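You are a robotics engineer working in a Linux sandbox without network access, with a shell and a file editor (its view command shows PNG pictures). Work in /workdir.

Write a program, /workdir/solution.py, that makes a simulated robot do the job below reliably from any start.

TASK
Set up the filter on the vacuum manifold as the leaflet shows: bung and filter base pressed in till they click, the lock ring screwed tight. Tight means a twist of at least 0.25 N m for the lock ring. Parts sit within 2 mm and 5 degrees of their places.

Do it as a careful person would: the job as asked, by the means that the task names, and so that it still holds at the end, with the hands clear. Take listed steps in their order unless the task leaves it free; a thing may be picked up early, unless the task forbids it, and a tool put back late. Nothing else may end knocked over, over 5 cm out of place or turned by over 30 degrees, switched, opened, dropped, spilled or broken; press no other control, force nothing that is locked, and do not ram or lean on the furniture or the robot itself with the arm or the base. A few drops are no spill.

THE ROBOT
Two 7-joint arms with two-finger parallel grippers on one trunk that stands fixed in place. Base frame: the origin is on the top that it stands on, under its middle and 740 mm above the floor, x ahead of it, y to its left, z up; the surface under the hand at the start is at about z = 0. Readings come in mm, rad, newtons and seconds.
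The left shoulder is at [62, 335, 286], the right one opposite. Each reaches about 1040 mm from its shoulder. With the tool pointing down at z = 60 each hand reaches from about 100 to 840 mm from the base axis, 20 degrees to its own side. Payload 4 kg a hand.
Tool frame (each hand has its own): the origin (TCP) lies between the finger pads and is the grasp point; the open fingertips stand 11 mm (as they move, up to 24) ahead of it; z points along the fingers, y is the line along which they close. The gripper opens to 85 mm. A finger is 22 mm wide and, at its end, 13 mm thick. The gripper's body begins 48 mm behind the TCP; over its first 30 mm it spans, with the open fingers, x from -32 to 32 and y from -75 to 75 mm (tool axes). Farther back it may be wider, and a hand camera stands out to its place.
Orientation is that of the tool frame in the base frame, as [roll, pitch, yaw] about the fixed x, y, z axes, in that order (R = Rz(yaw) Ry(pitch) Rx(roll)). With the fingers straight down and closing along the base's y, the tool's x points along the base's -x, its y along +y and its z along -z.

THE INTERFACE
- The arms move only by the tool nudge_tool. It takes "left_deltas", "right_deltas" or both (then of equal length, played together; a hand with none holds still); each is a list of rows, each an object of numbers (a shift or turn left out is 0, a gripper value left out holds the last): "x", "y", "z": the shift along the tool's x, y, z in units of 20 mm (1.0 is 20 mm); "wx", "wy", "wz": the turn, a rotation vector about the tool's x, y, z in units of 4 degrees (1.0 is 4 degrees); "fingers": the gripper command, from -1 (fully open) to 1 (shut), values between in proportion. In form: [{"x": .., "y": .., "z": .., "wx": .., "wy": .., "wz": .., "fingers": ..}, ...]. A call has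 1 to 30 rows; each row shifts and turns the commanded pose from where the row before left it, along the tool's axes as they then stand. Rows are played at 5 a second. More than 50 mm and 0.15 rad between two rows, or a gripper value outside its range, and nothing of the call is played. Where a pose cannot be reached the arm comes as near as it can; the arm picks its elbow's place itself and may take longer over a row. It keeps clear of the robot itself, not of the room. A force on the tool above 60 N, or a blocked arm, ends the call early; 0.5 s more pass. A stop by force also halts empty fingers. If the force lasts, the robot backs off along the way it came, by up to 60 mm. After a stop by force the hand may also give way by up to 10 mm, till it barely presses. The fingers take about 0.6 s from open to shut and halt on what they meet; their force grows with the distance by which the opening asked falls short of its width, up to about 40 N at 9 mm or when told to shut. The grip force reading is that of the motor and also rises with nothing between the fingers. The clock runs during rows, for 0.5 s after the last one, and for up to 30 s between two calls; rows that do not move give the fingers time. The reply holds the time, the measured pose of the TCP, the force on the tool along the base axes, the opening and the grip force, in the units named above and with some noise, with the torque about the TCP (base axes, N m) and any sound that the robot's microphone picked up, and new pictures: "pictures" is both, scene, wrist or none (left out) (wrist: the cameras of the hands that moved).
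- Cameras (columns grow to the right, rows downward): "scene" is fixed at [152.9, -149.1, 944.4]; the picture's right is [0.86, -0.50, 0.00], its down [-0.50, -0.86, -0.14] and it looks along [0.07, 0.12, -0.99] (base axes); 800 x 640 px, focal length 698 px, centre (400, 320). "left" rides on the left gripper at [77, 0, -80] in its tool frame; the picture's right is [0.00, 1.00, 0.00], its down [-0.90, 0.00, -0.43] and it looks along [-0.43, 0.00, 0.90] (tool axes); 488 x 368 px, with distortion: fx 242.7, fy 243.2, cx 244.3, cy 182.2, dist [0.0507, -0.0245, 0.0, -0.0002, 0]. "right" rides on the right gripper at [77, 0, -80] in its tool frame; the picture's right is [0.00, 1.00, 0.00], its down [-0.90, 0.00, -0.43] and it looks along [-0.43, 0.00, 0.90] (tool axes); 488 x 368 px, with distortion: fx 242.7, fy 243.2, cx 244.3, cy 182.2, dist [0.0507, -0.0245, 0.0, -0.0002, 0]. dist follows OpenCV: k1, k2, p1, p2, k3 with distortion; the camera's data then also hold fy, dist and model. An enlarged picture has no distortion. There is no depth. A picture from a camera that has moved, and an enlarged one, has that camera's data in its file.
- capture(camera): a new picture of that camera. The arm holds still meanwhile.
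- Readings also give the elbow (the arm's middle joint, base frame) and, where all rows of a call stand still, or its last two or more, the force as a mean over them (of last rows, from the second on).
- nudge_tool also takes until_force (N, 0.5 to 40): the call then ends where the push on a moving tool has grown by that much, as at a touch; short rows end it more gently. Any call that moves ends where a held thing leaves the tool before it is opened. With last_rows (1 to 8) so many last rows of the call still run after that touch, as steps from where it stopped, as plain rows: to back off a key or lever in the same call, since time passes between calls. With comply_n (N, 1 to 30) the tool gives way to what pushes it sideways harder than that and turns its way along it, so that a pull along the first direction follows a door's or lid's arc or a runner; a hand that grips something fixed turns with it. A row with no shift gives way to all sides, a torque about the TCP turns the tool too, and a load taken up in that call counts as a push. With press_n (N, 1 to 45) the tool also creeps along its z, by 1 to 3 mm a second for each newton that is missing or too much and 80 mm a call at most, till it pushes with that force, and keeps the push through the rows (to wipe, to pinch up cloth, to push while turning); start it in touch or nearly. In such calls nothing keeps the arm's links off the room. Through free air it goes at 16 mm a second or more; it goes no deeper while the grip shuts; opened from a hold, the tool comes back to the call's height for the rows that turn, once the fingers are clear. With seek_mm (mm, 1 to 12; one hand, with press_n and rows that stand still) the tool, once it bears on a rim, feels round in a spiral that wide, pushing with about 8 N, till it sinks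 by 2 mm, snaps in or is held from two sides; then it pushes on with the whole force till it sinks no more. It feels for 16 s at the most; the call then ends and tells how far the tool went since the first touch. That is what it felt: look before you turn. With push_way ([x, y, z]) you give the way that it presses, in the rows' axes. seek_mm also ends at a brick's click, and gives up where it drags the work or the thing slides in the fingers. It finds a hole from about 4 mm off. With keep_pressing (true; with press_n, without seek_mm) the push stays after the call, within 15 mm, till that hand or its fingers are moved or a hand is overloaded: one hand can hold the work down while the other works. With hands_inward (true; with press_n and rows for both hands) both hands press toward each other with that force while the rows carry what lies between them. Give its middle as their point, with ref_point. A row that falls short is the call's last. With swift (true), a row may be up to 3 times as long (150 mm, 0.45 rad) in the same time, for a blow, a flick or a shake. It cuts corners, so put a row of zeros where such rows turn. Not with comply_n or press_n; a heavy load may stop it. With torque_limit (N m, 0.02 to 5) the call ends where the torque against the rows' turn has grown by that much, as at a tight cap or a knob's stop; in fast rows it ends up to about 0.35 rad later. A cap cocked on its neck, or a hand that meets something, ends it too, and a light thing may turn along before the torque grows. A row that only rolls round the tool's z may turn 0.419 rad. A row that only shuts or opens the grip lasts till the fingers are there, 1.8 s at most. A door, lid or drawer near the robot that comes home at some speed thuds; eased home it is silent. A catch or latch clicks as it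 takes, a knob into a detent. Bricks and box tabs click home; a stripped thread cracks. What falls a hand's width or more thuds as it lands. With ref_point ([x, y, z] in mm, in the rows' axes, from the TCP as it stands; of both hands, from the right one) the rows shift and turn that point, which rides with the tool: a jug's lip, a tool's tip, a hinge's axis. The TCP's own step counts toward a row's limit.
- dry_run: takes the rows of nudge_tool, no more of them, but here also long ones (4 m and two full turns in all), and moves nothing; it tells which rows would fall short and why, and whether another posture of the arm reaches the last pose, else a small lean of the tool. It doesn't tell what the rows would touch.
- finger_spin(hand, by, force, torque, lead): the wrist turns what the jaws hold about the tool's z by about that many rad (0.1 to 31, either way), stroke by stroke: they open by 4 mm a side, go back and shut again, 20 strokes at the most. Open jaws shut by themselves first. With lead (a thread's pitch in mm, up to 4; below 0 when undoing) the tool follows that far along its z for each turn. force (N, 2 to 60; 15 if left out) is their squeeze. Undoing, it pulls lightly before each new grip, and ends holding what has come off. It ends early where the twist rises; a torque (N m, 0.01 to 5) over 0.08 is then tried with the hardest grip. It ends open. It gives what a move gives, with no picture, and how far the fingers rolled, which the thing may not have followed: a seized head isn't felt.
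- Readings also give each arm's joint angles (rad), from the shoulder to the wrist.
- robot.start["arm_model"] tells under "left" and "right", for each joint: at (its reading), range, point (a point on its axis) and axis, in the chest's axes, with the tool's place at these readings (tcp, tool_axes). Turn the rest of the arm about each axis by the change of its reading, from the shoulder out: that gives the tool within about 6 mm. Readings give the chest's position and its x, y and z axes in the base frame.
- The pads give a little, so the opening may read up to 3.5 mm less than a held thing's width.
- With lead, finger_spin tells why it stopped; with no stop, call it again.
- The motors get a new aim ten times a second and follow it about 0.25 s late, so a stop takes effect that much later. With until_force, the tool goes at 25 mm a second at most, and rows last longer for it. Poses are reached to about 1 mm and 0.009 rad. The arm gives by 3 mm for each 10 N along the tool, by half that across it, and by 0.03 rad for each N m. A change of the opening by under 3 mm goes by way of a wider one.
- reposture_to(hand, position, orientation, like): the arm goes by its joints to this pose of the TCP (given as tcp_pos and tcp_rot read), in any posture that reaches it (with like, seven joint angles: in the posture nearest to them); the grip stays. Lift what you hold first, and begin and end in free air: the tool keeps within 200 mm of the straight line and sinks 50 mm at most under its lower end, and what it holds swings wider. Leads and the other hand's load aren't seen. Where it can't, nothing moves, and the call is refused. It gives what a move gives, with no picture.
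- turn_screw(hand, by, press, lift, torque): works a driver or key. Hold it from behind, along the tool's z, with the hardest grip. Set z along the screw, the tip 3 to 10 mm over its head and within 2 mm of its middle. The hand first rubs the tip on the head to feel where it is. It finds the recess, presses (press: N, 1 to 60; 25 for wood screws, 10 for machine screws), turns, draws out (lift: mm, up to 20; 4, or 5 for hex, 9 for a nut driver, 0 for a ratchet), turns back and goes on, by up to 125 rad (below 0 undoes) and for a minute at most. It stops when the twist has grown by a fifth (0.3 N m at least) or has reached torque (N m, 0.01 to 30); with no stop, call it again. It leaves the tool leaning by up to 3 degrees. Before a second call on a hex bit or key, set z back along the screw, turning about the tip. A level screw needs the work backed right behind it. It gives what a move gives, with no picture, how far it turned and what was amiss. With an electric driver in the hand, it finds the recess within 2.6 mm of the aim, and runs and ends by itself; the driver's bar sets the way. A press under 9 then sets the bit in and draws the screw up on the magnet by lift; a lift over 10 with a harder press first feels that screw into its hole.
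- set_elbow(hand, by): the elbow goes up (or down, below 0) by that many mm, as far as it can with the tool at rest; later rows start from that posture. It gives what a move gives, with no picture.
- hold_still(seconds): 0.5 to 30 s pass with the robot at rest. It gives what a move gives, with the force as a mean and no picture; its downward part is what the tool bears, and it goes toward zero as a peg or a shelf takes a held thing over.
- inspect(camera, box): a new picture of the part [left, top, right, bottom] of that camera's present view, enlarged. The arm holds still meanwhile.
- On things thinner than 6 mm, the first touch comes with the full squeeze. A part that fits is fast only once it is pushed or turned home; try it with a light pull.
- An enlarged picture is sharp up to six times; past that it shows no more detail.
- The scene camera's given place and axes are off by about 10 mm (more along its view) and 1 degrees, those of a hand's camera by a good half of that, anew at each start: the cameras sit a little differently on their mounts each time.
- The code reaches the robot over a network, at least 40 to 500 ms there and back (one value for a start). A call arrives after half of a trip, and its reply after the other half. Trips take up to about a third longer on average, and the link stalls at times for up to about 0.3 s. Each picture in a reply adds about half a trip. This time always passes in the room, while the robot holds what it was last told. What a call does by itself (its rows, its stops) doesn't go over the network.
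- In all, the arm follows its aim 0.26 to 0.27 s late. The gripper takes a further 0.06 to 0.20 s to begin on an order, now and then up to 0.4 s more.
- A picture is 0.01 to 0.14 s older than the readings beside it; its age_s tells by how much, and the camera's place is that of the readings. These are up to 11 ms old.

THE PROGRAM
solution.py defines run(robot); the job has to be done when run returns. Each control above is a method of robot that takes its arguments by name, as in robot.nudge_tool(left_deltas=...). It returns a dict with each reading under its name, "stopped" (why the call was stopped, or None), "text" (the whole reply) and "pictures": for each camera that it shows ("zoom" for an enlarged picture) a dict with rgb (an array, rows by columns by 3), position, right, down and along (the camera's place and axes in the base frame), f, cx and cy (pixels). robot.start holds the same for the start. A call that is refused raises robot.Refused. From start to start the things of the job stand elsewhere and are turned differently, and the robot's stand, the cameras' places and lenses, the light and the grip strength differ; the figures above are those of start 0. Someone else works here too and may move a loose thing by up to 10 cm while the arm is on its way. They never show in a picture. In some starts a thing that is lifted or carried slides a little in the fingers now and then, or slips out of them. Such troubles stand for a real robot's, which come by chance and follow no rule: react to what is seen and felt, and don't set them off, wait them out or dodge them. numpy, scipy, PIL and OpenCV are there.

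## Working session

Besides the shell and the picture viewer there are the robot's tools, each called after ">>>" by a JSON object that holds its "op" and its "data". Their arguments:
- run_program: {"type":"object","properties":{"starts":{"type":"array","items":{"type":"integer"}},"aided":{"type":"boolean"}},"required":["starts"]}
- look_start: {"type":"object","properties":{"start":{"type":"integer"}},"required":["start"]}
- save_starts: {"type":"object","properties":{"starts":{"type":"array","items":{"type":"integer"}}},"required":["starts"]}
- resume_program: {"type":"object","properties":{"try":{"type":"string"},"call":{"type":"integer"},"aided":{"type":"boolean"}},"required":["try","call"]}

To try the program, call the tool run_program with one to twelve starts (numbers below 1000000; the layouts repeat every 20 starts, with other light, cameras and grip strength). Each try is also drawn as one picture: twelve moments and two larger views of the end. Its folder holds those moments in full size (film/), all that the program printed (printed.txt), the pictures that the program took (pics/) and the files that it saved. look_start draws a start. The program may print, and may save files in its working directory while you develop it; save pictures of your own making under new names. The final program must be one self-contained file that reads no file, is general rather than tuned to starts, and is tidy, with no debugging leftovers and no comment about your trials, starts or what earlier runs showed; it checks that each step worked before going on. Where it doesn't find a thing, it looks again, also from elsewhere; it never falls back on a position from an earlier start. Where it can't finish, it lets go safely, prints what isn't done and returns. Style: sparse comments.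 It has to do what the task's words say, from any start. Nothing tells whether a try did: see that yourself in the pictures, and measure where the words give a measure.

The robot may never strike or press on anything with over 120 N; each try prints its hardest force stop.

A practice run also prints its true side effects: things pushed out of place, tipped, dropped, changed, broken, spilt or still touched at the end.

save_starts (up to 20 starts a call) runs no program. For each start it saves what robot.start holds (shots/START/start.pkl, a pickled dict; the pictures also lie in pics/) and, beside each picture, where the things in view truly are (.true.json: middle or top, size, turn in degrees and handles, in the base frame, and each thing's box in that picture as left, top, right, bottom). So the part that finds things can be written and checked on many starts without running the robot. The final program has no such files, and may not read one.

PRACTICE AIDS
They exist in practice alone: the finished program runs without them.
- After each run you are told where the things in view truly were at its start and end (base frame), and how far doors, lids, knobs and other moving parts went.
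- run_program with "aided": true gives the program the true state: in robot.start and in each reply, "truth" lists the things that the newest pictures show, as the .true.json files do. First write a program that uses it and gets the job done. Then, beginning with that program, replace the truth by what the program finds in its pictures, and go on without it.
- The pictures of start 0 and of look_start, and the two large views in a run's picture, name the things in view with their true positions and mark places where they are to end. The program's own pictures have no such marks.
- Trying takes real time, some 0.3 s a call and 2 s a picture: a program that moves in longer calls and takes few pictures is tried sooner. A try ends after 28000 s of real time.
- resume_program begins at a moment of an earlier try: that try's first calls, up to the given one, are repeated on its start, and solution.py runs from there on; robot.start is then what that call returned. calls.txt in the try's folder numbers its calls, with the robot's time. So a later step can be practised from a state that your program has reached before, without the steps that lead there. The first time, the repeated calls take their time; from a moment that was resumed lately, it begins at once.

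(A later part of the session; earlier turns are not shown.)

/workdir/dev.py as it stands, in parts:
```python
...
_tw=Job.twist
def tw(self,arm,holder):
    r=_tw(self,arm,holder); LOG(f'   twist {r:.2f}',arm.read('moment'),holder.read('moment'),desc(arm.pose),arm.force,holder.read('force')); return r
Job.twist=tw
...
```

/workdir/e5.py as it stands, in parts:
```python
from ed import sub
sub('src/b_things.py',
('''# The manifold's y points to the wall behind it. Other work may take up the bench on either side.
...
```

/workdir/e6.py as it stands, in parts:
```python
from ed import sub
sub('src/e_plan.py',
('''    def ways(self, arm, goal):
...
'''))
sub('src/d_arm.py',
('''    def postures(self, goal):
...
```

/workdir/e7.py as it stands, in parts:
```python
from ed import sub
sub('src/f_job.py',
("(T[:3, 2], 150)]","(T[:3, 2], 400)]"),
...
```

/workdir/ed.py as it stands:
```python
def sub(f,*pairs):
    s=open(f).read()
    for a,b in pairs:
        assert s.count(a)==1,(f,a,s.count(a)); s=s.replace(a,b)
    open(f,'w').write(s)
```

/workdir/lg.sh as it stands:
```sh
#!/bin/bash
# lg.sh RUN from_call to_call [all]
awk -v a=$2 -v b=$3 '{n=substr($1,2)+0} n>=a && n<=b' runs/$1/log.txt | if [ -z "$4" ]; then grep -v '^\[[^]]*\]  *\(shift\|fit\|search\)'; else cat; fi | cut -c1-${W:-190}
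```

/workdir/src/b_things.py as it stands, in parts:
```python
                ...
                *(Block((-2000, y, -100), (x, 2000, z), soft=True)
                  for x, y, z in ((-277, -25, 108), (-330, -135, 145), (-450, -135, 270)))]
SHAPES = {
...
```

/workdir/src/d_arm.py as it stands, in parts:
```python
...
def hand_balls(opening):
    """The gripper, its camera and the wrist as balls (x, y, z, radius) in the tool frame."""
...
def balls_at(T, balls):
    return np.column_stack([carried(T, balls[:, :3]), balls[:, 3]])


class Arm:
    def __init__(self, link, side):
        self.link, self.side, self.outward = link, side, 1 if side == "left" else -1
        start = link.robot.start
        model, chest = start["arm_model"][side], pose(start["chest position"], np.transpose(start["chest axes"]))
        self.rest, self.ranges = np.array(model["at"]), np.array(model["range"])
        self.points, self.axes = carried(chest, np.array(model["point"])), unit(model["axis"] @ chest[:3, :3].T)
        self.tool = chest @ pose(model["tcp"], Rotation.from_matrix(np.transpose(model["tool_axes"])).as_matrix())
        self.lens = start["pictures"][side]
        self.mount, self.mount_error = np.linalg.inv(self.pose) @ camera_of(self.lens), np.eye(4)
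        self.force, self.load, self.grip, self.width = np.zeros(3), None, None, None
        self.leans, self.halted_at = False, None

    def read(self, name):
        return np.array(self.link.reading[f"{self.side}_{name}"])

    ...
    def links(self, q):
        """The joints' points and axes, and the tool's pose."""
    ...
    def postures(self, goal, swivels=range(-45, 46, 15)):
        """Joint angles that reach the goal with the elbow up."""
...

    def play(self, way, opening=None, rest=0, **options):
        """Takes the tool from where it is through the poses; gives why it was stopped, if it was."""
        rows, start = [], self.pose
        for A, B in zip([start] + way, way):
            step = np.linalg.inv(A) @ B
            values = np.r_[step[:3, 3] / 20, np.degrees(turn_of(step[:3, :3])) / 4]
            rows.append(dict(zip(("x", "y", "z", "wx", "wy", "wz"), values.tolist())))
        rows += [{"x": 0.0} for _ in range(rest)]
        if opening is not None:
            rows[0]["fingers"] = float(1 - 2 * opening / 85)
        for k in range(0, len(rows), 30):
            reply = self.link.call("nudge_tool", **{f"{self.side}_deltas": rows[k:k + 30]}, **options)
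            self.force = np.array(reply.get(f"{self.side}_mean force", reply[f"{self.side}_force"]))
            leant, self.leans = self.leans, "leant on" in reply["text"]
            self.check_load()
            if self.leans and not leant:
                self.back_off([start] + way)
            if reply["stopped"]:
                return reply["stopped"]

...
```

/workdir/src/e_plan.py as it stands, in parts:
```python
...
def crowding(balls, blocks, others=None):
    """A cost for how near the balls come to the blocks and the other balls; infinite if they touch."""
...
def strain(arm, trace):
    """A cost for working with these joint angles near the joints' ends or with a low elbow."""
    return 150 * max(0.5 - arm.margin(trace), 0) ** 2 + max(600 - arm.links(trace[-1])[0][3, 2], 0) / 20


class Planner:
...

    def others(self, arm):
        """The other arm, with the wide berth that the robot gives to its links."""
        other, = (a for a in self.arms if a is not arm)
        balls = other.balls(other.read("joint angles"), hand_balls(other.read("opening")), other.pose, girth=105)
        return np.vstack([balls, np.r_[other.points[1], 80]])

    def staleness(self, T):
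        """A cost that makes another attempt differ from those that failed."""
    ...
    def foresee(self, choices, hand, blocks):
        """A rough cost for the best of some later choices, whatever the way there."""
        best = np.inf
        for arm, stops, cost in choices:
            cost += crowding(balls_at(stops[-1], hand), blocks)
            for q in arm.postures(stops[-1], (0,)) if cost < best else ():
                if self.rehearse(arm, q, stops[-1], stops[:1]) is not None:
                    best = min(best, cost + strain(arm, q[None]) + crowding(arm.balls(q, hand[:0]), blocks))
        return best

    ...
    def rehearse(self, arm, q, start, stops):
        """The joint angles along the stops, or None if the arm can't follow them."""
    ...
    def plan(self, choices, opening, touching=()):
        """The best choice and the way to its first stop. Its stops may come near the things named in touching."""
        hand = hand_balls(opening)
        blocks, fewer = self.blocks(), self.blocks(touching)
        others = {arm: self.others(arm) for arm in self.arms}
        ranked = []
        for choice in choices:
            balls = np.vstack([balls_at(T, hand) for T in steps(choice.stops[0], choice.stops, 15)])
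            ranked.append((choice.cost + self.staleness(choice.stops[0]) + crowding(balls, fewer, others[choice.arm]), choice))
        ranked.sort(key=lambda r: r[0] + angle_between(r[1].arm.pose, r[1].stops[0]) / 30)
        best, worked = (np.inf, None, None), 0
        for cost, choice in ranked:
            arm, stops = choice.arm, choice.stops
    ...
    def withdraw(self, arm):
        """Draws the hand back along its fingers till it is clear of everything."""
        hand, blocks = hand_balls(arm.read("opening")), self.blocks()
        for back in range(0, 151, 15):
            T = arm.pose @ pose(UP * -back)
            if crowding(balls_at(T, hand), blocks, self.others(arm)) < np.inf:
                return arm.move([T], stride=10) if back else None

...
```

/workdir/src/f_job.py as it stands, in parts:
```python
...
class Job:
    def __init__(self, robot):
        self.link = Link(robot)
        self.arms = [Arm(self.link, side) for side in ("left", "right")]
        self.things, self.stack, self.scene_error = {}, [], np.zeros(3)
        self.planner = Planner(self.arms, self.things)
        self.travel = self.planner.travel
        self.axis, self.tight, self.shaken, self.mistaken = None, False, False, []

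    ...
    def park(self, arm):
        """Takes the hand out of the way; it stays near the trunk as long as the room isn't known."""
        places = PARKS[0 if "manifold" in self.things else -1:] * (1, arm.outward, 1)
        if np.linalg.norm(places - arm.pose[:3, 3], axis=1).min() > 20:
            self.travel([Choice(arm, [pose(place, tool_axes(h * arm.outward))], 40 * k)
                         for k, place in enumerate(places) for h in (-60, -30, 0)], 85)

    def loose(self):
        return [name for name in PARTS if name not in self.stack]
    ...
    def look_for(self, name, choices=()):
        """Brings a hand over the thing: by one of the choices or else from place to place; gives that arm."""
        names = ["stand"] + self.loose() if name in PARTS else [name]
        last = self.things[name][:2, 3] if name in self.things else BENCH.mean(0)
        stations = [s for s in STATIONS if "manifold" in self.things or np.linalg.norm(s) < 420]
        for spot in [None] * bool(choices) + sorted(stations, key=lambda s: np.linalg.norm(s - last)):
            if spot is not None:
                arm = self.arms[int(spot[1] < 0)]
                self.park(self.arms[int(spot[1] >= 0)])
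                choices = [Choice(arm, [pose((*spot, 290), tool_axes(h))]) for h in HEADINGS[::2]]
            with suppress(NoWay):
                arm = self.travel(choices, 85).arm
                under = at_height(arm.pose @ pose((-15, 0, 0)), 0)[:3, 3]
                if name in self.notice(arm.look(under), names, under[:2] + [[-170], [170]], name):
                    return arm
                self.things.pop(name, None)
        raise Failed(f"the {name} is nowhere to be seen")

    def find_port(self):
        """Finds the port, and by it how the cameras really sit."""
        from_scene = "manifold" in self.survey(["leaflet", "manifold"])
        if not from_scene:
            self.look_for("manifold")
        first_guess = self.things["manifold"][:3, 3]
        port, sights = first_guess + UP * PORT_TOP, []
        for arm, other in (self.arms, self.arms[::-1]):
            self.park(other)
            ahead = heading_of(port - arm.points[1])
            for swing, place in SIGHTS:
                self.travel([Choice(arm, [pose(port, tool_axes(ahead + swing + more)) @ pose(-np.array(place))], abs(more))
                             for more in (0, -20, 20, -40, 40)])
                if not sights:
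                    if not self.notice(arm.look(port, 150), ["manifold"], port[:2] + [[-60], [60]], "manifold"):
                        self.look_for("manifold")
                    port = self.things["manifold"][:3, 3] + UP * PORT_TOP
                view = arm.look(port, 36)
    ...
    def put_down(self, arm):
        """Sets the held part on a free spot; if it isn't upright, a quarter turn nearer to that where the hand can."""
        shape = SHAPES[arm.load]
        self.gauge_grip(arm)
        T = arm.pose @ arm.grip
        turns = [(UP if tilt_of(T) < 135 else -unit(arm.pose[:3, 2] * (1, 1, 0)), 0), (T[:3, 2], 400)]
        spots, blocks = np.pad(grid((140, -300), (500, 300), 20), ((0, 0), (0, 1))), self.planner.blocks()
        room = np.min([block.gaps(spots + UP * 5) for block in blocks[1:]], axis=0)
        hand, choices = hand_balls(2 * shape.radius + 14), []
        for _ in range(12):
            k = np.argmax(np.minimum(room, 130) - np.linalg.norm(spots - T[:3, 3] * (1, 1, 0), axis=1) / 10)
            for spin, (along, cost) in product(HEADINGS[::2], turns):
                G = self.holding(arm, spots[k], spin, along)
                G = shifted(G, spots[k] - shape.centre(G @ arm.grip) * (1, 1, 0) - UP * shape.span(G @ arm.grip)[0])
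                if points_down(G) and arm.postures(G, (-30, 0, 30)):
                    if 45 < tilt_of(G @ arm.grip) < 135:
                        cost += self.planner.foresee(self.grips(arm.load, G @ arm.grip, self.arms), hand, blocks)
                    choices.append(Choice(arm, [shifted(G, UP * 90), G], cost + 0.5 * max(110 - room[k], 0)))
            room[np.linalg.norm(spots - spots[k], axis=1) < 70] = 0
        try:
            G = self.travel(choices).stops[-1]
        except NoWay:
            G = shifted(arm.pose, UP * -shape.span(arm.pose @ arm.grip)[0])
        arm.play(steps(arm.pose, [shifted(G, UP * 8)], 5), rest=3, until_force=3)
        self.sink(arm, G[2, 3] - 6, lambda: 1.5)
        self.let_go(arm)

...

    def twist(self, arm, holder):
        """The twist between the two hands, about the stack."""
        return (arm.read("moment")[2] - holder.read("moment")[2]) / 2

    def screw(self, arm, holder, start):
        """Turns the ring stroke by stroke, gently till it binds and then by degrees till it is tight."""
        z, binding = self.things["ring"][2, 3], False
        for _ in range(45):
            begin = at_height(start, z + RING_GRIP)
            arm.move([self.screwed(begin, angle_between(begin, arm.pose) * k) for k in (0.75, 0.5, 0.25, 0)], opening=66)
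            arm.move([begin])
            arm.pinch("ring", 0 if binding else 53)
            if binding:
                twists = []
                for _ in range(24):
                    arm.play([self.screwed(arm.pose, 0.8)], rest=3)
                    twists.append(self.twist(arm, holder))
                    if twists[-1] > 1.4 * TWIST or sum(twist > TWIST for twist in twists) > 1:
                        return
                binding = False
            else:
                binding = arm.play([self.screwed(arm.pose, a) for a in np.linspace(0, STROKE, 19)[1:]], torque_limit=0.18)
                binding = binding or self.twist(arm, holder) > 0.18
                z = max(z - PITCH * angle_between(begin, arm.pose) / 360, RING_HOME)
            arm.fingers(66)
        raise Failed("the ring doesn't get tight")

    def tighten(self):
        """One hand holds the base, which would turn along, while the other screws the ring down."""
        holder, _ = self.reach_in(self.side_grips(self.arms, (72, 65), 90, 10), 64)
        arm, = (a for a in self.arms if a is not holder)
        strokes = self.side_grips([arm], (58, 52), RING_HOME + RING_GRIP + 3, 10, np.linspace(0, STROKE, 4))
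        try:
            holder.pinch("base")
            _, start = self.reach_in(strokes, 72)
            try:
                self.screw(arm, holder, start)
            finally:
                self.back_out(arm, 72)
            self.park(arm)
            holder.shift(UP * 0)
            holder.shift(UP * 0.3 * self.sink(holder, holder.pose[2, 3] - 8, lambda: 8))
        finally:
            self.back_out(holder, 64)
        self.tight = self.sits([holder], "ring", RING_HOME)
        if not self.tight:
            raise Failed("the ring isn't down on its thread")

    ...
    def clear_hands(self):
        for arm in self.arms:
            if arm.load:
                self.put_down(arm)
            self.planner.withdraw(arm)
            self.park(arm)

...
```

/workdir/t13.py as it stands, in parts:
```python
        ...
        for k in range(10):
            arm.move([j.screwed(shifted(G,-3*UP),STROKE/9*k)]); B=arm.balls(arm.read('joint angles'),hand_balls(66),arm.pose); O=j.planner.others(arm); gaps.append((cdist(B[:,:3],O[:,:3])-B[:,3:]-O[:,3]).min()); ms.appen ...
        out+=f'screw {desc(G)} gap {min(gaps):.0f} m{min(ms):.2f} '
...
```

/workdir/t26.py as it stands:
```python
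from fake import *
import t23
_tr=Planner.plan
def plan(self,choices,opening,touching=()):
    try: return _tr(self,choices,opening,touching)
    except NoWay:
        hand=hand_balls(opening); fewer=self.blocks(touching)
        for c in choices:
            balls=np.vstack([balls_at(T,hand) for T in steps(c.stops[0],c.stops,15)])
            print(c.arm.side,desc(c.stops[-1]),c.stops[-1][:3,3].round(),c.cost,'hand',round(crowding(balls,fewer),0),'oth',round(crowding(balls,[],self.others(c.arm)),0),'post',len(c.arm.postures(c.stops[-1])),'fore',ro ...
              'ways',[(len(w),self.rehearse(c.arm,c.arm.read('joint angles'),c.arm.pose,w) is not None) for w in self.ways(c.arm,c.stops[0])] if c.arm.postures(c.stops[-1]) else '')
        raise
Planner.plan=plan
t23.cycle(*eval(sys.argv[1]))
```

```bash
cd /workdir && cat > e8.py <<'E'
from ed import sub
sub('src/e_plan.py',
('''    def others(self, arm):
        """The other arm, with the wide berth that the robot gives to its links."""
        other, = (a for a in self.arms if a is not arm)
        balls = other.balls(other.read("joint angles"), hand_balls(other.read("opening")), other.pose, girth=105)
        return np.vstack([balls, np.r_[other.points[1], 80]])

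''',''),
('''            cost += crowding(balls_at(stops[-1], hand), blocks)
            for q in arm.postures(stops[-1], (0,)) if cost < best else ():
                if self.rehearse(arm, q, stops[-1], stops[:1]) is not None:
                    best = min(best, cost + strain(arm, q[None]) + crowding(arm.balls(q, hand[:0]), blocks))
''','''            promising = cost + crowding(balls_at(stops[-1], hand), blocks) < best
            for q in arm.postures(stops[-1], (0,)) if promising else ():
                if self.rehearse(arm, q, stops[-1], stops[:1]) is not None:
                    best = min(best, cost + strain(arm, q[None]) + crowding(arm.balls(q, hand), blocks, arm.other.parked))
'''),
("others = {arm: self.others(arm) for arm in self.arms}","others = {arm: arm.other.berth() for arm in self.arms}"),
("crowding(balls_at(T, hand), blocks, self.others(arm))","crowding(balls_at(T, hand), blocks, arm.other.berth())"))
sub('src/d_arm.py',
('''        self.leans, self.halted_at = False, None
''','''        self.other, self.parked, self.leans, self.halted_at = None, None, False, None
'''),
('''    def play(self, way''','''    def berth(self):
        """The room that the robot keeps the other arm out of, which is wide round the links."""
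        balls = self.balls(self.read("joint angles"), hand_balls(self.read("opening")), self.pose, girth=105)
        return np.vstack([balls, np.r_[self.points[1], 80]])

    def play(self, way'''))
sub('src/f_job.py',
('''        self.arms = [Arm(self.link, side) for side in ("left", "right")]
''','''        self.arms = left, right = Arm(self.link, "left"), Arm(self.link, "right")
        left.other, right.other = right, left
'''),
('''for k, place in enumerate(places) for h in (-60, -30, 0)], 85)
''','''for k, place in enumerate(places) for h in (-60, -30, 0)], 85)
        arm.parked = arm.berth()
'''),
('''                self.park(self.arms[int(spot[1] >= 0)])
''','''                self.park(arm.other)
'''),
('''        for arm, other in (self.arms, self.arms[::-1]):
            self.park(other)
''','''        for arm in self.arms:
            self.park(arm.other)
'''),
('''        arm, = (a for a in self.arms if a is not holder)
''','''        arm = holder.other
'''),
('''    def twist(self, arm, holder):
        """The twist between the two hands, about the stack."""
        return (arm.read("moment")[2] - holder.read("moment")[2]) / 2

    def screw(self, arm, holder, start):
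''','''    def twist(self, arm):
        """The twist between the two hands, about the stack."""
        return (arm.read("moment")[2] - arm.other.read("moment")[2]) / 2

    def screw(self, arm, start):
'''),
("twists.append(self.twist(arm, holder))","twists.append(self.twist(arm))"),
("binding or self.twist(arm, holder) > 0.18","binding or self.twist(arm) > 0.18"),
("self.screw(arm, holder, start)","self.screw(arm, start)"))
sub('dev.py',("def tw(self,arm,holder):\n    r=_tw(self,arm,holder);","def tw(self,arm):\n    holder=arm.other; r=_tw(self,arm);"))
sub('t13.py',("j.planner.others(arm)","arm.other.berth()"))
sub('t26.py',("self.others(c.arm)","c.arm.other.berth()"))
E
python3 e8.py; OMP_NUM_THREADS=1 python3 t23.py "[(5,'base',None,180),(5,'ring',None,180),(5,'funnel',None,180),(5,'bung',None,180),(5,'ring',None,90,50)]" | cut -c1-330 & OMP_NUM_THREADS=1 python3 t23.py "[(6,'ring',None,180),(4,'ring',None,180),(4,'funnel',None,92.6,200),(19,'base',None,90,20),(13,'base',None,90,170),(10,'ring',None,180)]" | cut -c1-330; wait
```

```text
5 base [102. 111.] t180 h0: | r grip h150/t-30 c0 g118 down [-198. -104.] t90 | l grip h-60/t60 c0 g46 on h-60/t-30 g178 m0.70 19s
5 ring [ -94. -105.] t180 h0: | l grip h-120/t45 c0 g36 down [-100. -175.] t90 FAILED cycle:20 travel:682 plan:660[(array([400., 540., 410.]), 'h-0/t0', array([-0.21,  0.21,  0.46,  1.31, -0.09,  1.64,  0.65])), (array([ 350., -240.,  410.]), 'h60/t-0', array([ 0.72, -0.04,  0.4 ,  1.56,  0.01,  1.61,  0.73]))] 23s
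5 funnel [  45. -156.] t180 h0: | r grip h-60/t-30 c0 g120 down [ -86. -218.] t90 | l grip h-90/t60 c0 g166 down [  42. -176.] t0 | r grip h30/t0 c0 g128 on h30/t0 g118 m0.80 39s
5 bung [-232.  -46.] t180 h0: | r grip h-150/t-30 c0 g45 down [-212.  -90.] t90 | l grip h-60/t60 c0 g32 down [298.  77.] t0 | l grip h180/t0 c0 g174 on h-135/t0 g231 m0.36 50s
5 ring [ -94. -105.] t90 h50: | l grip h50/t-45 c0 g39 down [-184. -118.] t0 | l grip h-15/t0 c0 g37 on h-30/t-0 g229 m0.47 25s
6 ring [-74.  95.] t180 h0: | l grip h60/t-30 c0 g48 down [270. 133.] t90 | r grip h-90/t-30 c0 g79 down [-188. -112.] t0 | r grip h60/t0 c0 g31 on h45/t0 g238 m0.53 50s
4 ring [287.  74.] t180 h0: | l grip h60/t-30 c0 g180 down [400. 100.] t90 | r grip h150/t0 c200 g92 down [300.  80.] t90 | r grip h-60/t-30 c0 g71 down [380. 200.] t0 | r grip h45/t0 c0 g96 on h45/t0 g126 m0.98 61s
4 funnel [ -88. -177.] t92.6 h200: | r grip h-160/t25 c200 g133 down [420.  -0.] t93 | l grip h140/t-45 c0 g112 down [  -0. -160.] t0 | r grip h105/t0 c0 g124 on h90/t0 g113 m0.83 53s
19 base [-84.  97.] t90 h20: | l grip h-160/t0 c200 g105 down [321.  60.] t90 | r grip h80/t-30 c0 g192 on h125/t60 g157 m0.58 19s
13 base [ 105. -230.] t90 h170: | l grip h170/t25 c200 g177 down [370.  13.] t90 | r grip h-40/t-30 c0 g31 on h125/t60 g123 m0.61 19s
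10 ring [ 19. 100.] t180 h0: | l grip h60/t-30 c0 g139 down [370.  74.] t90 | r grip h150/t45 c0 g24 down [371. -86.] t0 | l grip h15/t0 c0 g118 on h45/t0 g222 m0.61 58s
```

```bash
cd /workdir && python3 - <<'E'
from ed import sub
sub('src/f_job.py',('''        hand, choices = hand_balls(2 * shape.radius + 14), []
''','''        room = np.minimum(room, cdist(spots[:, :2], [a.points[1, :2] for a in self.arms]).min(1) - 170)
        hand, choices = hand_balls(2 * shape.radius + 14), []
'''))
E
OMP_NUM_THREADS=1 python3 t23.py "[(5,'base',None,180),(5,'ring',None,180),(5,'funnel',None,180)]" | cut -c1-330 & OMP_NUM_THREADS=1 python3 t13.py 5 4 6 7 10 19 0 1 13; wait; python3 build.py dev
```

```text
5 port [295.  86.] hold left h-110/t65 m0.19 screw h122/t52 gap 5 m0.10 click left h-134/t60 9s
4 port [300. 120.] hold right h128/t72 m0.29 screw h-116/t58 gap 7 m0.40 click left h-110/t60 12s
6 port [250. -29.] hold right h122/t72 m0.42 screw h-122/t58 gap 7 m0.38 click right h116/t60 11s
7 port [348.  71.] hold right h122/t72 m0.34 screw h-110/t58 gap 7 m0.41 click left h-104/t60 13s
10 port [348.  71.] hold right h128/t72 m0.43 screw h-110/t58 gap 7 m0.47 click left h-104/t60 11s
19 port [298.  20.] hold right h128/t72 m0.42 screw h-116/t58 gap 7 m0.41 click left h-104/t60 9s
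0 port [353. -34.] hold right h110/t72 m0.47 screw h-98/t58 gap 7 m0.21 click right h104/t60 8s
1 port [351.  69.] hold right h116/t72 m0.57 screw h-98/t58 gap 7 m0.30 click left h-98/t60 10s
13 port [347.  70.] hold right h128/t72 m0.44 screw h-110/t58 gap 7 m0.47 click left h-98/t60 9s
5 base [102. 111.] t180 h0: | r grip h150/t-30 c0 g118 down [-198. -104.] t90 | l grip h-60/t60 c0 g46 on h-60/t-30 g178 m0.70 18s
5 ring [ -94. -105.] t180 h0: | l grip h-120/t45 c0 g36 down [-184. -118.] t90 | l grip h-90/t-30 c0 g66 down [-184. -118.] t0 | l grip h-45/t0 c0 g72 on h-60/t-0 g229 m0.49 45s
5 funnel [  45. -156.] t180 h0: | r grip h-60/t-30 c0 g120 down [-212.  -90.] t90 | l grip h-60/t60 c0 g31 down [-183.   52.] t0 | l grip h-15/t0 c0 g33 on h-30/t0 g250 m0.55 39s
```

```bash
cd /workdir && python3 - <<'E'
from ed import sub
sub('src/b_things.py',("((-277, -25, 108), (-330, -135, 145), (-450, -135, 270))","((-330, -135, 66), (-277, -25, 108), (-330, 45, 140), (-450, 160, 270))"))
E
OMP_NUM_THREADS=1 python3 t13.py 0 1 2 3 4 5 6 7 8 9 & OMP_NUM_THREADS=1 python3 t13.py 10 11 12 13 14 15 16 17 18 19; wait; OMP_NUM_THREADS=1 python3 t23.py "[(5,'base',None,180)]"; python3 build.py dev
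```

```text
10 port [348.  71.] hold right h128/t72 m0.43 screw h-110/t58 gap 7 m0.47 click left h-104/t60 10s
0 port [353. -34.] hold right h110/t72 m0.47 screw h-98/t58 gap 7 m0.21 click right h104/t60 10s
1 port [351.  69.] hold right h116/t72 m0.57 screw h-98/t58 gap 7 m0.30 click left h-98/t60 10s
11 port [347. -30.] hold right h116/t72 m0.48 screw h-104/t58 gap 7 m0.42 click right h104/t60 11s
12 port [347. -29.] hold right h116/t72 m0.64 screw h-110/t58 gap 7 m0.40 click right h98/t60 11s
2 port [348. -31.] hold right h116/t72 m0.53 screw h-104/t58 gap 7 m0.41 click right h104/t60 12s
13 port [347.  70.] hold right h128/t72 m0.44 screw h-110/t58 gap 7 m0.47 click left h-98/t60 10s
3 port [350.  69.] hold right h116/t72 m0.41 screw h-110/t58 gap 7 m0.48 click left h-104/t60 12s
14 port [347.  71.] hold right h122/t72 m0.47 screw h-110/t58 gap 7 m0.46 click right h104/t60 11s
4 port [300. 120.] hold right h128/t72 m0.29 screw h-116/t58 gap 7 m0.40 click left h-110/t60 8s
15 port [350. -30.] hold right h116/t72 m0.44 screw h-104/t58 gap 7 m0.43 click left h-98/t60 9s
5 port [295.  86.] hold left h-116/t72 m0.27 screw h122/t52 gap 8 m0.10 click left h-134/t60 9s
16 port [346.  69.] hold right h122/t72 m0.32 screw h-110/t58 gap 7 m0.46 click left h-98/t60 8s
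6 port [250. -29.] hold right h122/t72 m0.42 screw h-122/t58 gap 7 m0.38 click right h116/t60 9s
17 port [344.  70.] hold right h122/t72 m0.41 screw h-110/t58 gap 7 m0.23 click right h104/t60 7s
7 port [348.  71.] hold left h-128/t72 m0.43 screw h134/t58 gap 7 m0.20 click left h-104/t60 7s
18 port [352.  71.] hold right h122/t72 m0.50 screw h-110/t58 gap 7 m0.48 click left h-104/t60 7s
8 port [349.  69.] hold right h116/t72 m0.43 screw h-110/t58 gap 7 m0.39 click right h104/t60 8s
19 port [298.  20.] hold right h128/t72 m0.42 screw h-116/t58 gap 7 m0.41 click left h-104/t60 8s
9 port [347. -23.] hold right h110/t72 m0.54 screw h-104/t58 gap 7 m0.40 click right h104/t60 9s
5 base [102. 111.] t180 h0: | r grip h150/t-30 c0 g118 down [-198. -104.] t90 | l grip h-60/t60 c0 g46 on h-60/t-30 g178 m0.70 17s
```

>>> {"op": "run_program", "data": {"starts": [65,51,52,53,54,55], "aided": false}}

```text
start 65: the program ran to its end; ended at 1751 s after 632 calls; force stops 0; side effects: none; picture: runs/039_start65/film.png
truly, at the start (base frame, mm): sintered filter disc middle [171.0, -26.0, 42.0], turned -106.0 degrees; filter funnel middle [152.0, 163.0, 43.0], turned 57.0 degrees; rubber bung middle [425.0, 283.0, 15.0], turned 164.0 degrees; filter base middle [302.0, -65.0, 36.0], turned -156.0 degrees; lock ring middle [286.0, 227.0, 11.0], turned 170.0 degrees; test vial middle [506.0, 371.0, 31.0], turned -135.0 degrees; test vial middle [555.0, 421.0, 31.0], turned -135.0 degrees; black vial cap middle [463.0, 414.0, 7.0], turned -135.0 degrees; black vial cap middle [513.0, 463.0, 7.0], turned -135.0 degrees; test vial middle [605.0, 470.0, 31.0], turned -135.0 degrees; black vial cap middle [562.0, 513.0, 7.0], turned -135.0 degrees; clear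 case cover middle [627.0, 313.0, 52.0], turned -135.0 degrees; filter leaflet middle [462.0, -98.0, 133.0], turned -140.0 degrees; filter parts stand middle [204.0, -36.0, 19.0], turned -106.0 degrees; test kit case middle [771.0, 559.0, 16.0], turned -135.0 degrees
truly, at the end (base frame, mm): sintered filter disc middle [297.0, 85.0, 126.0], turned -77.0 degrees; filter funnel middle [297.0, 85.0, 169.0], turned 42.0 degrees; rubber bung middle [297.0, 85.0, 63.0], turned 164.0 degrees; filter base middle [297.0, 85.0, 90.0], turned 133.0 degrees; lock ring middle [297.0, 85.0, 126.0], turned 176.0 degrees; filter leaflet middle [462.0, -98.0, 133.0], turned -140.0 degrees; black vial cap middle [513.0, 463.0, 7.0], turned -135.0 degrees; black vial cap middle [463.0, 414.0, 7.0], turned -135.0 degrees; test vial middle [555.0, 421.0, 31.0], turned -135.0 degrees; test vial middle [506.0, 371.0, 31.0], turned -135.0 degrees; black vial cap middle [562.0, 513.0, 7.0], turned -135.0 degrees; test vial middle [605.0, 470.0, 31.0], turned -135.0 degrees
Trouble: the arm can't change its posture.
Trouble: the arm can't change its posture.
Trouble: the arm can't change its posture.
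Trouble: the arm can't change its posture.
Trouble: the funnel isn't where it seemed to be.
The filter is set up.
sounds ['snap', 'snap', 'pop', 'snap'] calls 632 pics 64 cpu 441 time 1750.5

start 51: the program ran to its end; ended at 1135 s after 430 calls; force stops 0; side effects: none; picture: runs/039_start51/film.png
truly, at the start (base frame, mm): sintered filter disc middle [350.0, -192.0, 42.0], turned -109.0 degrees; filter funnel middle [465.0, -71.0, 43.0], turned -48.0 degrees; rubber bung middle [208.0, 186.0, 15.0], turned -18.0 degrees; filter base middle [390.0, 145.0, 36.0], turned -19.0 degrees; lock ring middle [158.0, -81.0, 11.0], turned -4.0 degrees; filter parts stand middle [384.0, -203.0, 19.0], turned -109.0 degrees; filter leaflet middle [625.0, -31.0, 133.0], turned -91.0 degrees; clear case cover middle [422.0, 365.0, 52.0], turned -90.0 degrees; test vial middle [295.0, 320.0, 31.0], turned -90.0 degrees; test vial middle [295.0, 390.0, 31.0], turned -90.0 degrees; black vial cap middle [235.0, 320.0, 7.0], turned -90.0 degrees
truly, at the end (base frame, mm): sintered filter disc middle [350.0, -30.0, 126.0], turned -78.0 degrees; filter funnel middle [350.0, -30.0, 169.0], turned -34.0 degrees; rubber bung middle [350.0, -30.0, 63.0], turned -11.0 degrees; filter base middle [350.0, -30.0, 90.0], turned -34.0 degrees; lock ring middle [350.0, -30.0, 126.0], turned -12.0 degrees; clear case cover middle [422.0, 365.0, 52.0], turned -90.0 degrees; test vial middle [295.0, 460.0, 31.0], turned -90.0 degrees; test kit case middle [350.0, 640.0, 16.0], turned -90.0 degrees; kit leaflet middle [634.0, 640.0, 133.0], turned -90.0 degrees; test vial middle [295.0, 390.0, 31.0], turned -90.0 degrees; black vial cap middle [235.0,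 460.0, 7.0], turned -90.0 degrees
Trouble: the bung isn't where it seemed to be.
The filter is set up.
sounds ['snap', 'snap', 'pop', 'snap'] calls 430 pics 42 cpu 183 time 1135.1

start 52: the program ran to its end; ended at 1036 s after 450 calls; force stops 0; side effects: none; picture: runs/039_start52/film.png
truly, at the start (base frame, mm): sintered filter disc middle [391.0, -160.0, 42.0], turned -83.0 degrees; filter funnel middle [448.0, -32.0, 43.0], turned 25.0 degrees; rubber bung middle [408.0, 184.0, 15.0], turned -110.0 degrees; filter base middle [171.0, -47.0, 36.0], turned 72.0 degrees; lock ring middle [273.0, -203.0, 11.0], turned 168.0 degrees; filter parts stand middle [426.0, -156.0, 19.0], turned -83.0 degrees; filter leaflet middle [623.0, -71.0, 133.0], turned -90.0 degrees; test vial middle [295.0, 320.0, 31.0], turned -90.0 degrees; clear case cover middle [422.0, 365.0, 52.0], turned -90.0 degrees; black vial cap middle [235.0, 320.0, 7.0], turned -90.0 degrees; test vial middle [295.0, 390.0, 31.0], turned -90.0 degrees
truly, at the end (base frame, mm): sintered filter disc middle [350.0, -31.0, 126.0], turned -62.0 degrees; filter funnel middle [350.0, -31.0, 169.0], turned 5.0 degrees; rubber bung middle [350.0, -30.0, 63.0], turned -125.0 degrees; filter base middle [350.0, -30.0, 90.0], turned 103.0 degrees; lock ring middle [350.0, -30.0, 126.0], turned -168.0 degrees; clear case cover middle [422.0, 365.0, 52.0], turned -90.0 degrees; kit leaflet middle [634.0, 640.0, 133.0], turned -90.0 degrees; test vial middle [295.0, 390.0, 31.0], turned -90.0 degrees
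Trouble: the arm can't change its posture.
The filter is set up.
sounds ['snap', 'snap', 'pop', 'snap'] calls 450 pics 44 cpu 215 time 1035.8

start 53: the program ran to its end; ended at 936 s after 401 calls; force stops 0; side effects: none; picture: runs/039_start53/film.png
truly, at the start (base frame, mm): sintered filter disc middle [346.0, -136.0, 42.0], turned -74.0 degrees; filter funnel middle [403.0, 205.0, 43.0], turned 77.0 degrees; rubber bung middle [182.0, 162.0, 15.0], turned 138.0 degrees; filter base middle [117.0, -35.0, 36.0], turned 61.0 degrees; lock ring middle [210.0, -22.0, 11.0], turned -127.0 degrees; filter parts stand middle [379.0, -127.0, 19.0], turned -74.0 degrees; filter leaflet middle [604.0, 95.0, 133.0], turned -86.0 degrees; clear case cover middle [422.0, 465.0, 52.0], turned -90.0 degrees; test vial middle [295.0, 420.0, 31.0], turned -90.0 degrees; black vial cap middle [235.0, 420.0, 7.0], turned -90.0 degrees; test vial middle [295.0, 490.0, 31.0], turned -90.0 degrees; black vial cap middle [235.0, 490.0, 7.0], turned -90.0 degrees
truly, at the end (base frame, mm): sintered filter disc middle [350.0, 70.0, 126.0], turned -74.0 degrees; filter funnel middle [350.0, 71.0, 169.0], turned 60.0 degrees; rubber bung middle [350.0, 70.0, 63.0], turned 136.0 degrees; filter base middle [350.0, 70.0, 90.0], turned 90.0 degrees; lock ring middle [350.0, 70.0, 126.0], turned -137.0 degrees; clear case cover middle [422.0, 465.0, 52.0], turned -90.0 degrees; test vial middle [295.0, 560.0, 31.0], turned -90.0 degrees; test vial middle [295.0, 490.0, 31.0], turned -90.0 degrees; test vial middle [295.0, 420.0, 31.0], turned -90.0 degrees; black vial cap middle [235.0, 560.0, 7.0], turned -90.0 degrees; black vial cap middle [235.0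, 490.0, 7.0], turned -90.0 degrees; kit leaflet middle [634.0, 740.0, 133.0], turned -90.0 degrees; test kit case middle [350.0, 740.0, 16.0], turned -90.0 degrees
The filter is set up.
sounds ['snap', 'snap', 'pop', 'snap'] calls 401 pics 39 cpu 168 time 935.9

start 54: the program ran to its end; ended at 1364 s after 234 calls; force stops 0; side effects: none; picture: runs/039_start54/film.png
truly, at the start (base frame, mm): sintered filter disc middle [402.0, -129.0, 42.0], turned -77.0 degrees; filter funnel middle [177.0, 64.0, 43.0], turned -71.0 degrees; rubber bung middle [231.0, -42.0, 15.0], turned 66.0 degrees; filter base middle [251.0, 36.0, 36.0], turned 81.0 degrees; lock ring middle [416.0, 189.0, 11.0], turned -88.0 degrees; filter parts stand middle [436.0, -121.0, 19.0], turned -77.0 degrees; filter leaflet middle [624.0, 70.0, 133.0], turned -90.0 degrees; clear case cover middle [422.0, 465.0, 52.0], turned -90.0 degrees; test vial middle [295.0, 420.0, 31.0], turned -90.0 degrees; test vial middle [295.0, 490.0, 31.0], turned -90.0 degrees; black vial cap middle [235.0, 420.0, 7.0], turned -90.0 degrees
truly, at the end (base frame, mm): sintered filter disc middle [402.0, -129.0, 42.0], turned -77.0 degrees; filter funnel middle [177.0, 64.0, 43.0], turned -71.0 degrees; rubber bung middle [350.0, 70.0, 63.0], turned 66.0 degrees; filter base middle [219.0, 110.0, 24.0], turned 24.0 degrees; lock ring middle [416.0, 189.0, 11.0], turned -88.0 degrees; clear case cover middle [422.0, 465.0, 52.0], turned -90.0 degrees; test vial middle [295.0, 420.0, 31.0], turned -90.0 degrees; test vial middle [295.0, 490.0, 31.0], turned -90.0 degrees; black vial cap middle [235.0, 420.0, 7.0], turned -90.0 degrees
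Trouble: the base isn't where it seemed to be.
Trouble: the base can't be reached.
Trouble: the base can't be reached.
Trouble: the base isn't where it seemed to be.
Trouble: the base can't be reached.
Trouble: the base can't be reached.
Trouble: the left hand didn't get there.
Trouble: the base can't be reached.
Trouble: the base isn't where it seemed to be.
Trouble: the base can't be reached.
Trouble: the base can't be reached.
Not done: the base isn't on; the disc isn't on; the funnel isn't on; the ring isn't on; the ring isn't tight; the bung or the base isn't clicked in.
sounds ['snap'] calls 234 pics 85 cpu 1373 time 1364.1

start 55: the program ran to its end; ended at 1051 s after 420 calls; force stops 0; side effects: none; picture: runs/039_start55/film.png
truly, at the start (base frame, mm): sintered filter disc middle [362.0, -216.0, 42.0], turned -111.0 degrees; filter funnel middle [279.0, 195.0, 43.0], turned 55.0 degrees; rubber bung middle [369.0, 144.0, 15.0], turned 54.0 degrees; filter base middle [266.0, -106.0, 36.0], turned -163.0 degrees; lock ring middle [222.0, 33.0, 11.0], turned 150.0 degrees; clear case cover middle [422.0, 365.0, 52.0], turned -90.0 degrees; test vial middle [295.0, 320.0, 31.0], turned -90.0 degrees; filter leaflet middle [608.0, 17.0, 133.0], turned -89.0 degrees; test vial middle [295.0, 390.0, 31.0], turned -90.0 degrees; filter parts stand middle [395.0, -228.0, 19.0], turned -111.0 degrees; black vial cap middle [235.0, 320.0, 7.0], turned -90.0 degrees; black vial cap middle [235.0, 390.0, 7.0], turned -90.0 degrees; test vial middle [295.0, 460.0, 31.0], turned -90.0 degrees; black vial cap middle [235.0, 460.0, 7.0], turned -90.0 degrees
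truly, at the end (base frame, mm): sintered filter disc middle [351.0, -30.0, 126.0], turned -80.0 degrees; filter funnel middle [351.0, -30.0, 169.0], turned 38.0 degrees; rubber bung middle [350.0, -30.0, 63.0], turned 40.0 degrees; filter base middle [350.0, -30.0, 90.0], turned -148.0 degrees; lock ring middle [350.0, -30.0, 126.0], turned 143.0 degrees; clear case cover middle [422.0, 365.0, 52.0], turned -90.0 degrees; test vial middle [295.0, 460.0, 31.0], turned -90.0 degrees; test kit case middle [350.0, 640.0, 16.0], turned -90.0 degrees; kit leaflet middle [634.0, 640.0, 133.0], turned -90.0 degrees; test vial middle [295.0, 390.0, 31.0], turned -90.0 degrees; black vial cap middle [235.0, 460.0, 7.0], turned -90.0 degrees
The filter is set up.
sounds ['snap', 'snap', 'pop', 'snap'] calls 420 pics 39 cpu 159 time 1051.3
```

```bash
cd /workdir; W=210 ./lg.sh 039_start54 30 140 | grep -v "fingers\|stopped in" | head -90; grep -c leant runs/039_*/log.txt
```

```text
[30 91s cpu40]   adjust_cameras [350.02  69.72  66.  ] miss [0.07 0.04 0.03 0.09 0.11 0.05 0.07 0.05 0.04 0.14 0.17 0.1 ] [-0.2   2.92 -3.68] [-0.33 -0.08  0.13] [-2.32 -1.83  6.14] [-0.19  0.5   0.02] 0.4s
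[30 91s cpu40] === step; stack [] []
[30 91s cpu41]   plan right [ 400. -540.  410.] h0 t0 way [410] from q [ 0.43  0.8  -0.98  1.2   0.65  1.45  1.02] 0.9s
[32 100s cpu55]   noticed ['stand', 'bung', 'base', 'disc', 'funnel', 'ring']
[32 100s cpu55] take bung
[32 100s cpu60]   plan left [234. -44.  78.] h-90 t0 way [408, 408, 78] from q [-0.63  0.21 -0.09  1.3   0.01  1.63  0.54] 4.7s
[32 100s cpu61]   plan left [234. -44. 250.] h-90 t0 way [250] from q [-0.63  0.21 -0.09  1.3   0.01  1.63  0.54] 1.1s
[34 125s cpu62]   noticed ['bung', 'base', 'funnel']
[34 125s cpu64]   plan left [231. -42.  78.] h-90 t0 way [78] from q [ 0.53  0.45 -0.89  1.66  0.36  1.22  0.07] 2.1s
[43 142s cpu65] put_on left
[43 142s cpu67]   plan left [350.  69. 154.] h-90 t-0 way [154, 154, 154] from q [ 0.66  0.65 -0.71  1.91  0.58  0.81 -0.12] 2.1s
[46 148s cpu68]   gauge bung foot [-0.38  0.   42.6 ] -> [-0.91 -0.05 43.56] turned 0.2
[56 167s cpu68]    ! ['heard: snap']
[60 173s cpu68]   sink push 9.9 at [349.8  69.1  90.9] over 3.8 F [-0.13  0.44  9.52] foot-axis [ 0.07  0.59 47.35] 0.1s
[60 173s cpu68] let_go left
[63 177s cpu68] === step; stack ['bung'] ['snap']
[63 177s cpu69]   plan left [400. 540. 410.] h0 t0 way [410] from q [ 0.18  0.55 -0.79  1.94  0.52  0.87  0.32] 0.9s
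[65 183s cpu74]   noticed ['stand', 'base', 'disc', 'funnel', 'ring']
[65 183s cpu74] take base
[65 183s cpu78]   plan right [253.  33. 120.] h15 t0 way [120] from q [-0.9   0.25 -0.49  1.27  0.12  1.66  0.44] 3.7s
[65 183s cpu79]   plan right [253.  33. 250.] h15 t0 way [250] from q [-0.9   0.25 -0.49  1.27  0.12  1.66  0.44] 1.0s
[67 198s cpu82]   noticed ['base', 'disc', 'funnel']
[67 198s cpu84]   plan right [251.  36. 120.] h15 t0 way [120] from q [ 0.41  0.47 -0.99  1.67  0.42  1.23 -1.23] 1.9s
[69 205s cpu84] FAILED in take the base isn't where it seemed to be
[69 205s cpu84] === step; stack ['bung'] ['snap']
[69 205s cpu85]   plan right [ 400. -540.  410.] h0 t0 way [410, 410, 410] from q [ 0.53  0.65 -0.83  1.87  0.61  0.9  -1.41] 1.1s
[72 215s cpu112]   noticed ['stand', 'base', 'disc', 'funnel', 'ring']
[72 215s cpu112] take base
[72 215s cpu113] FAILED in plan there is no free way for the hand
[72 215s cpu116]   plan left [219. 107. 250.] h-15 t0 way [410, 410, 250] from q [-0.84  0.23 -0.39  1.28  0.09  1.65  0.46] 3.2s
[74 250s cpu126]   noticed ['base', 'funnel']
[74 250s cpu127] FAILED in plan there is no free way for the hand
[74 250s cpu127]   plan left [400. 540. 410.] h0 t0 way [410] from q [-0.86 -0.37 -1.39  2.04 -0.39  1.2  -0.1 ] 0.9s
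[75 267s cpu128] FAILED in plan there is no free way for the hand
[75 267s cpu128] FAILED in take the base can't be reached
[75 267s cpu128] === step; stack ['bung'] ['snap']
[76 267s cpu153]   noticed ['stand', 'disc', 'funnel', 'ring']
[76 267s cpu218]   noticed []
[76 267s cpu218] take base
[76 267s cpu220]   plan left [340.  10. 290.] h-90 t0 way [290] from q [-0.94  0.24 -0.52  1.28  0.12  1.65  0.44] 2.3s
[78 302s cpu238]   noticed ['funnel', 'ring']
[78 302s cpu239]   plan left [120.  10. 290.] h-60 t0 way [290] from q [ 0.18  0.48 -1.03  1.54  0.41  1.36  0.32] 1.4s
[80 323s cpu246]   noticed ['funnel']
[80 323s cpu246]   plan left [400. 540. 410.] h-30 t0 way [410] from q [ 0.47  0.17 -1.04  1.82  0.16  1.24 -0.51] 0.7s
[81 336s cpu248]   plan right [ 340. -210.  290.] h60 t0 way [290] from q [-0.81  0.23 -0.35  1.28  0.08  1.65  0.48] 2.1s
[83 341s cpu252]   noticed ['stand', 'disc']
[83 341s cpu253]   plan right [ 400. -540.  410.] h0 t0 way [410] from q [-0.33  0.06 -0.76  1.88  0.04  1.22  0.6 ] 0.8s
[84 349s cpu255]   plan left [340. 230. 290.] h-90 t0 way [290] from q [-0.33  0.2   0.29  1.3  -0.06  1.65  1.14] 1.9s
[86 355s cpu266]   noticed ['base', 'ring']
[86 355s cpu266] FAILED in plan there is no free way for the hand
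[86 355s cpu266]   plan left [400. 540. 410.] h-30 t0 way [410] from q [ 0.15  0.01 -0.19  1.91  0.01  1.22  1.22] 0.5s
[87 370s cpu266] FAILED in plan there is no free way for the hand
[87 370s cpu266] FAILED in take the base can't be reached
[87 370s cpu266] === step; stack ['bung'] ['snap']
[88 370s cpu296]   noticed ['stand', 'disc', 'funnel', 'ring']
[88 370s cpu361]   noticed []
[88 370s cpu361] take base
[88 370s cpu363]   plan left [340.  10. 290.] h-120 t0 way [290] from q [-0.34  0.2   0.29  1.3  -0.06  1.64  1.15] 2.2s
[90 404s cpu380]   noticed ['stand', 'base', 'disc', 'ring']
[90 404s cpu382]   plan left [314.  50. 149.] h-180 t-30 way [149] from q [ 0.53  0.34 -0.44  1.54  0.15  1.3   1.1 ] 1.9s
[92 427s cpu382] FAILED in take the base isn't where it seemed to be
[92 427s cpu382] === step; stack ['bung'] ['snap']
[92 427s cpu383]   plan left [400. 540. 410.] h-60 t0 way [410] from q [ 0.9   0.36 -0.42  2.26  1.12  0.73  0.93] 0.3s
[94 432s cpu408]   noticed ['stand', 'disc', 'funnel', 'ring']
[94 432s cpu471]   noticed []
[94 432s cpu471] take base
[94 432s cpu473]   plan left [340.  10. 290.] h-150 t0 way [290] from q [-0.19  0.21  0.49  1.31 -0.1   1.65  1.71] 2.1s
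[96 467s cpu484]   noticed ['stand', 'disc']
[96 467s cpu485]   plan left [120.  10. 290.] h-60 t0 way [290] from q [ 0.68  0.31 -0.24  1.54  0.07  1.29  1.7 ] 1.0s
[98 483s cpu489]   noticed ['funnel']
[98 483s cpu490]   plan left [400. 540. 410.] h-60 t0 way [410] from q [ 1.13  0.08 -0.28  1.85  0.03  1.22 -0.37] 0.2s
[99 493s cpu491]   plan right [ 340. -210.  290.] h60 t0 way [290] from q [-0.82  0.23 -0.35  1.29  0.07  1.64  0.49] 1.4s
[101 498s cpu494]   noticed ['stand', 'disc']
[101 498s cpu494]   plan right [ 400. -540.  410.] h0 t0 way [410] from q [-0.33  0.06 -0.77  1.87  0.05  1.23  0.59] 0.4s
[102 505s cpu495]   plan left [340. 230. 290.] h-120 t0 way [290] from q [ 0.24  0.31  1.15  1.32 -0.28  1.69  1.91] 1.0s
[104 509s cpu503]   noticed ['ring']
[104 509s cpu504]   plan left [560.  10. 290.] h-150 t0 way [290] from q [ 0.97 -0.01  0.63  1.93  0.    1.23  1.76] 0.9s
[106 521s cpu510]   noticed ['ring']
[106 521s cpu510]   plan left [400. 540. 410.] h-60 t0 way [410] from q [ 0.77  0.74  0.52  0.87 -0.34  1.59  2.24] 0.2s
[107 532s cpu512]   plan right [ 120. -210.  290.] h60 t0 way [290] from q [-0.83  0.23 -0.36  1.29  0.08  1.63  0.48] 2.3s
[109 538s cpu516]   noticed ['base']
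[109 538s cpu516] FAILED in plan there is no free way for the hand
[109 538s cpu517]   plan right [ 400. -540.  410.] h30 t0 way [410] from q [-0.52 -0.74 -0.56  2.2  -0.37  1.61  1.12] 0.4s
[110 547s cpu517] FAILED in plan there is no free way for the hand
[110 547s cpu517] FAILED in take the base can't be reached
[110 547s cpu517] === step; stack ['bung'] ['snap']
[111 547s cpu546]   noticed ['stand', 'disc', 'funnel', 'ring']
[111 547s cpu611]   noticed []
[111 547s cpu611] take base
[111 547s cpu613]   plan left [340.  10. 290.] h-150 t0 way [290] from q [ 0.21  0.31  1.11  1.31 -0.27  1.69  1.9 ] 1.6s
runs/039_start51/log.txt:0
runs/039_start52/log.txt:0
runs/039_start53/log.txt:0
runs/039_start54/log.txt:0
runs/039_start55/log.txt:0
runs/039_start65/log.txt:0
```

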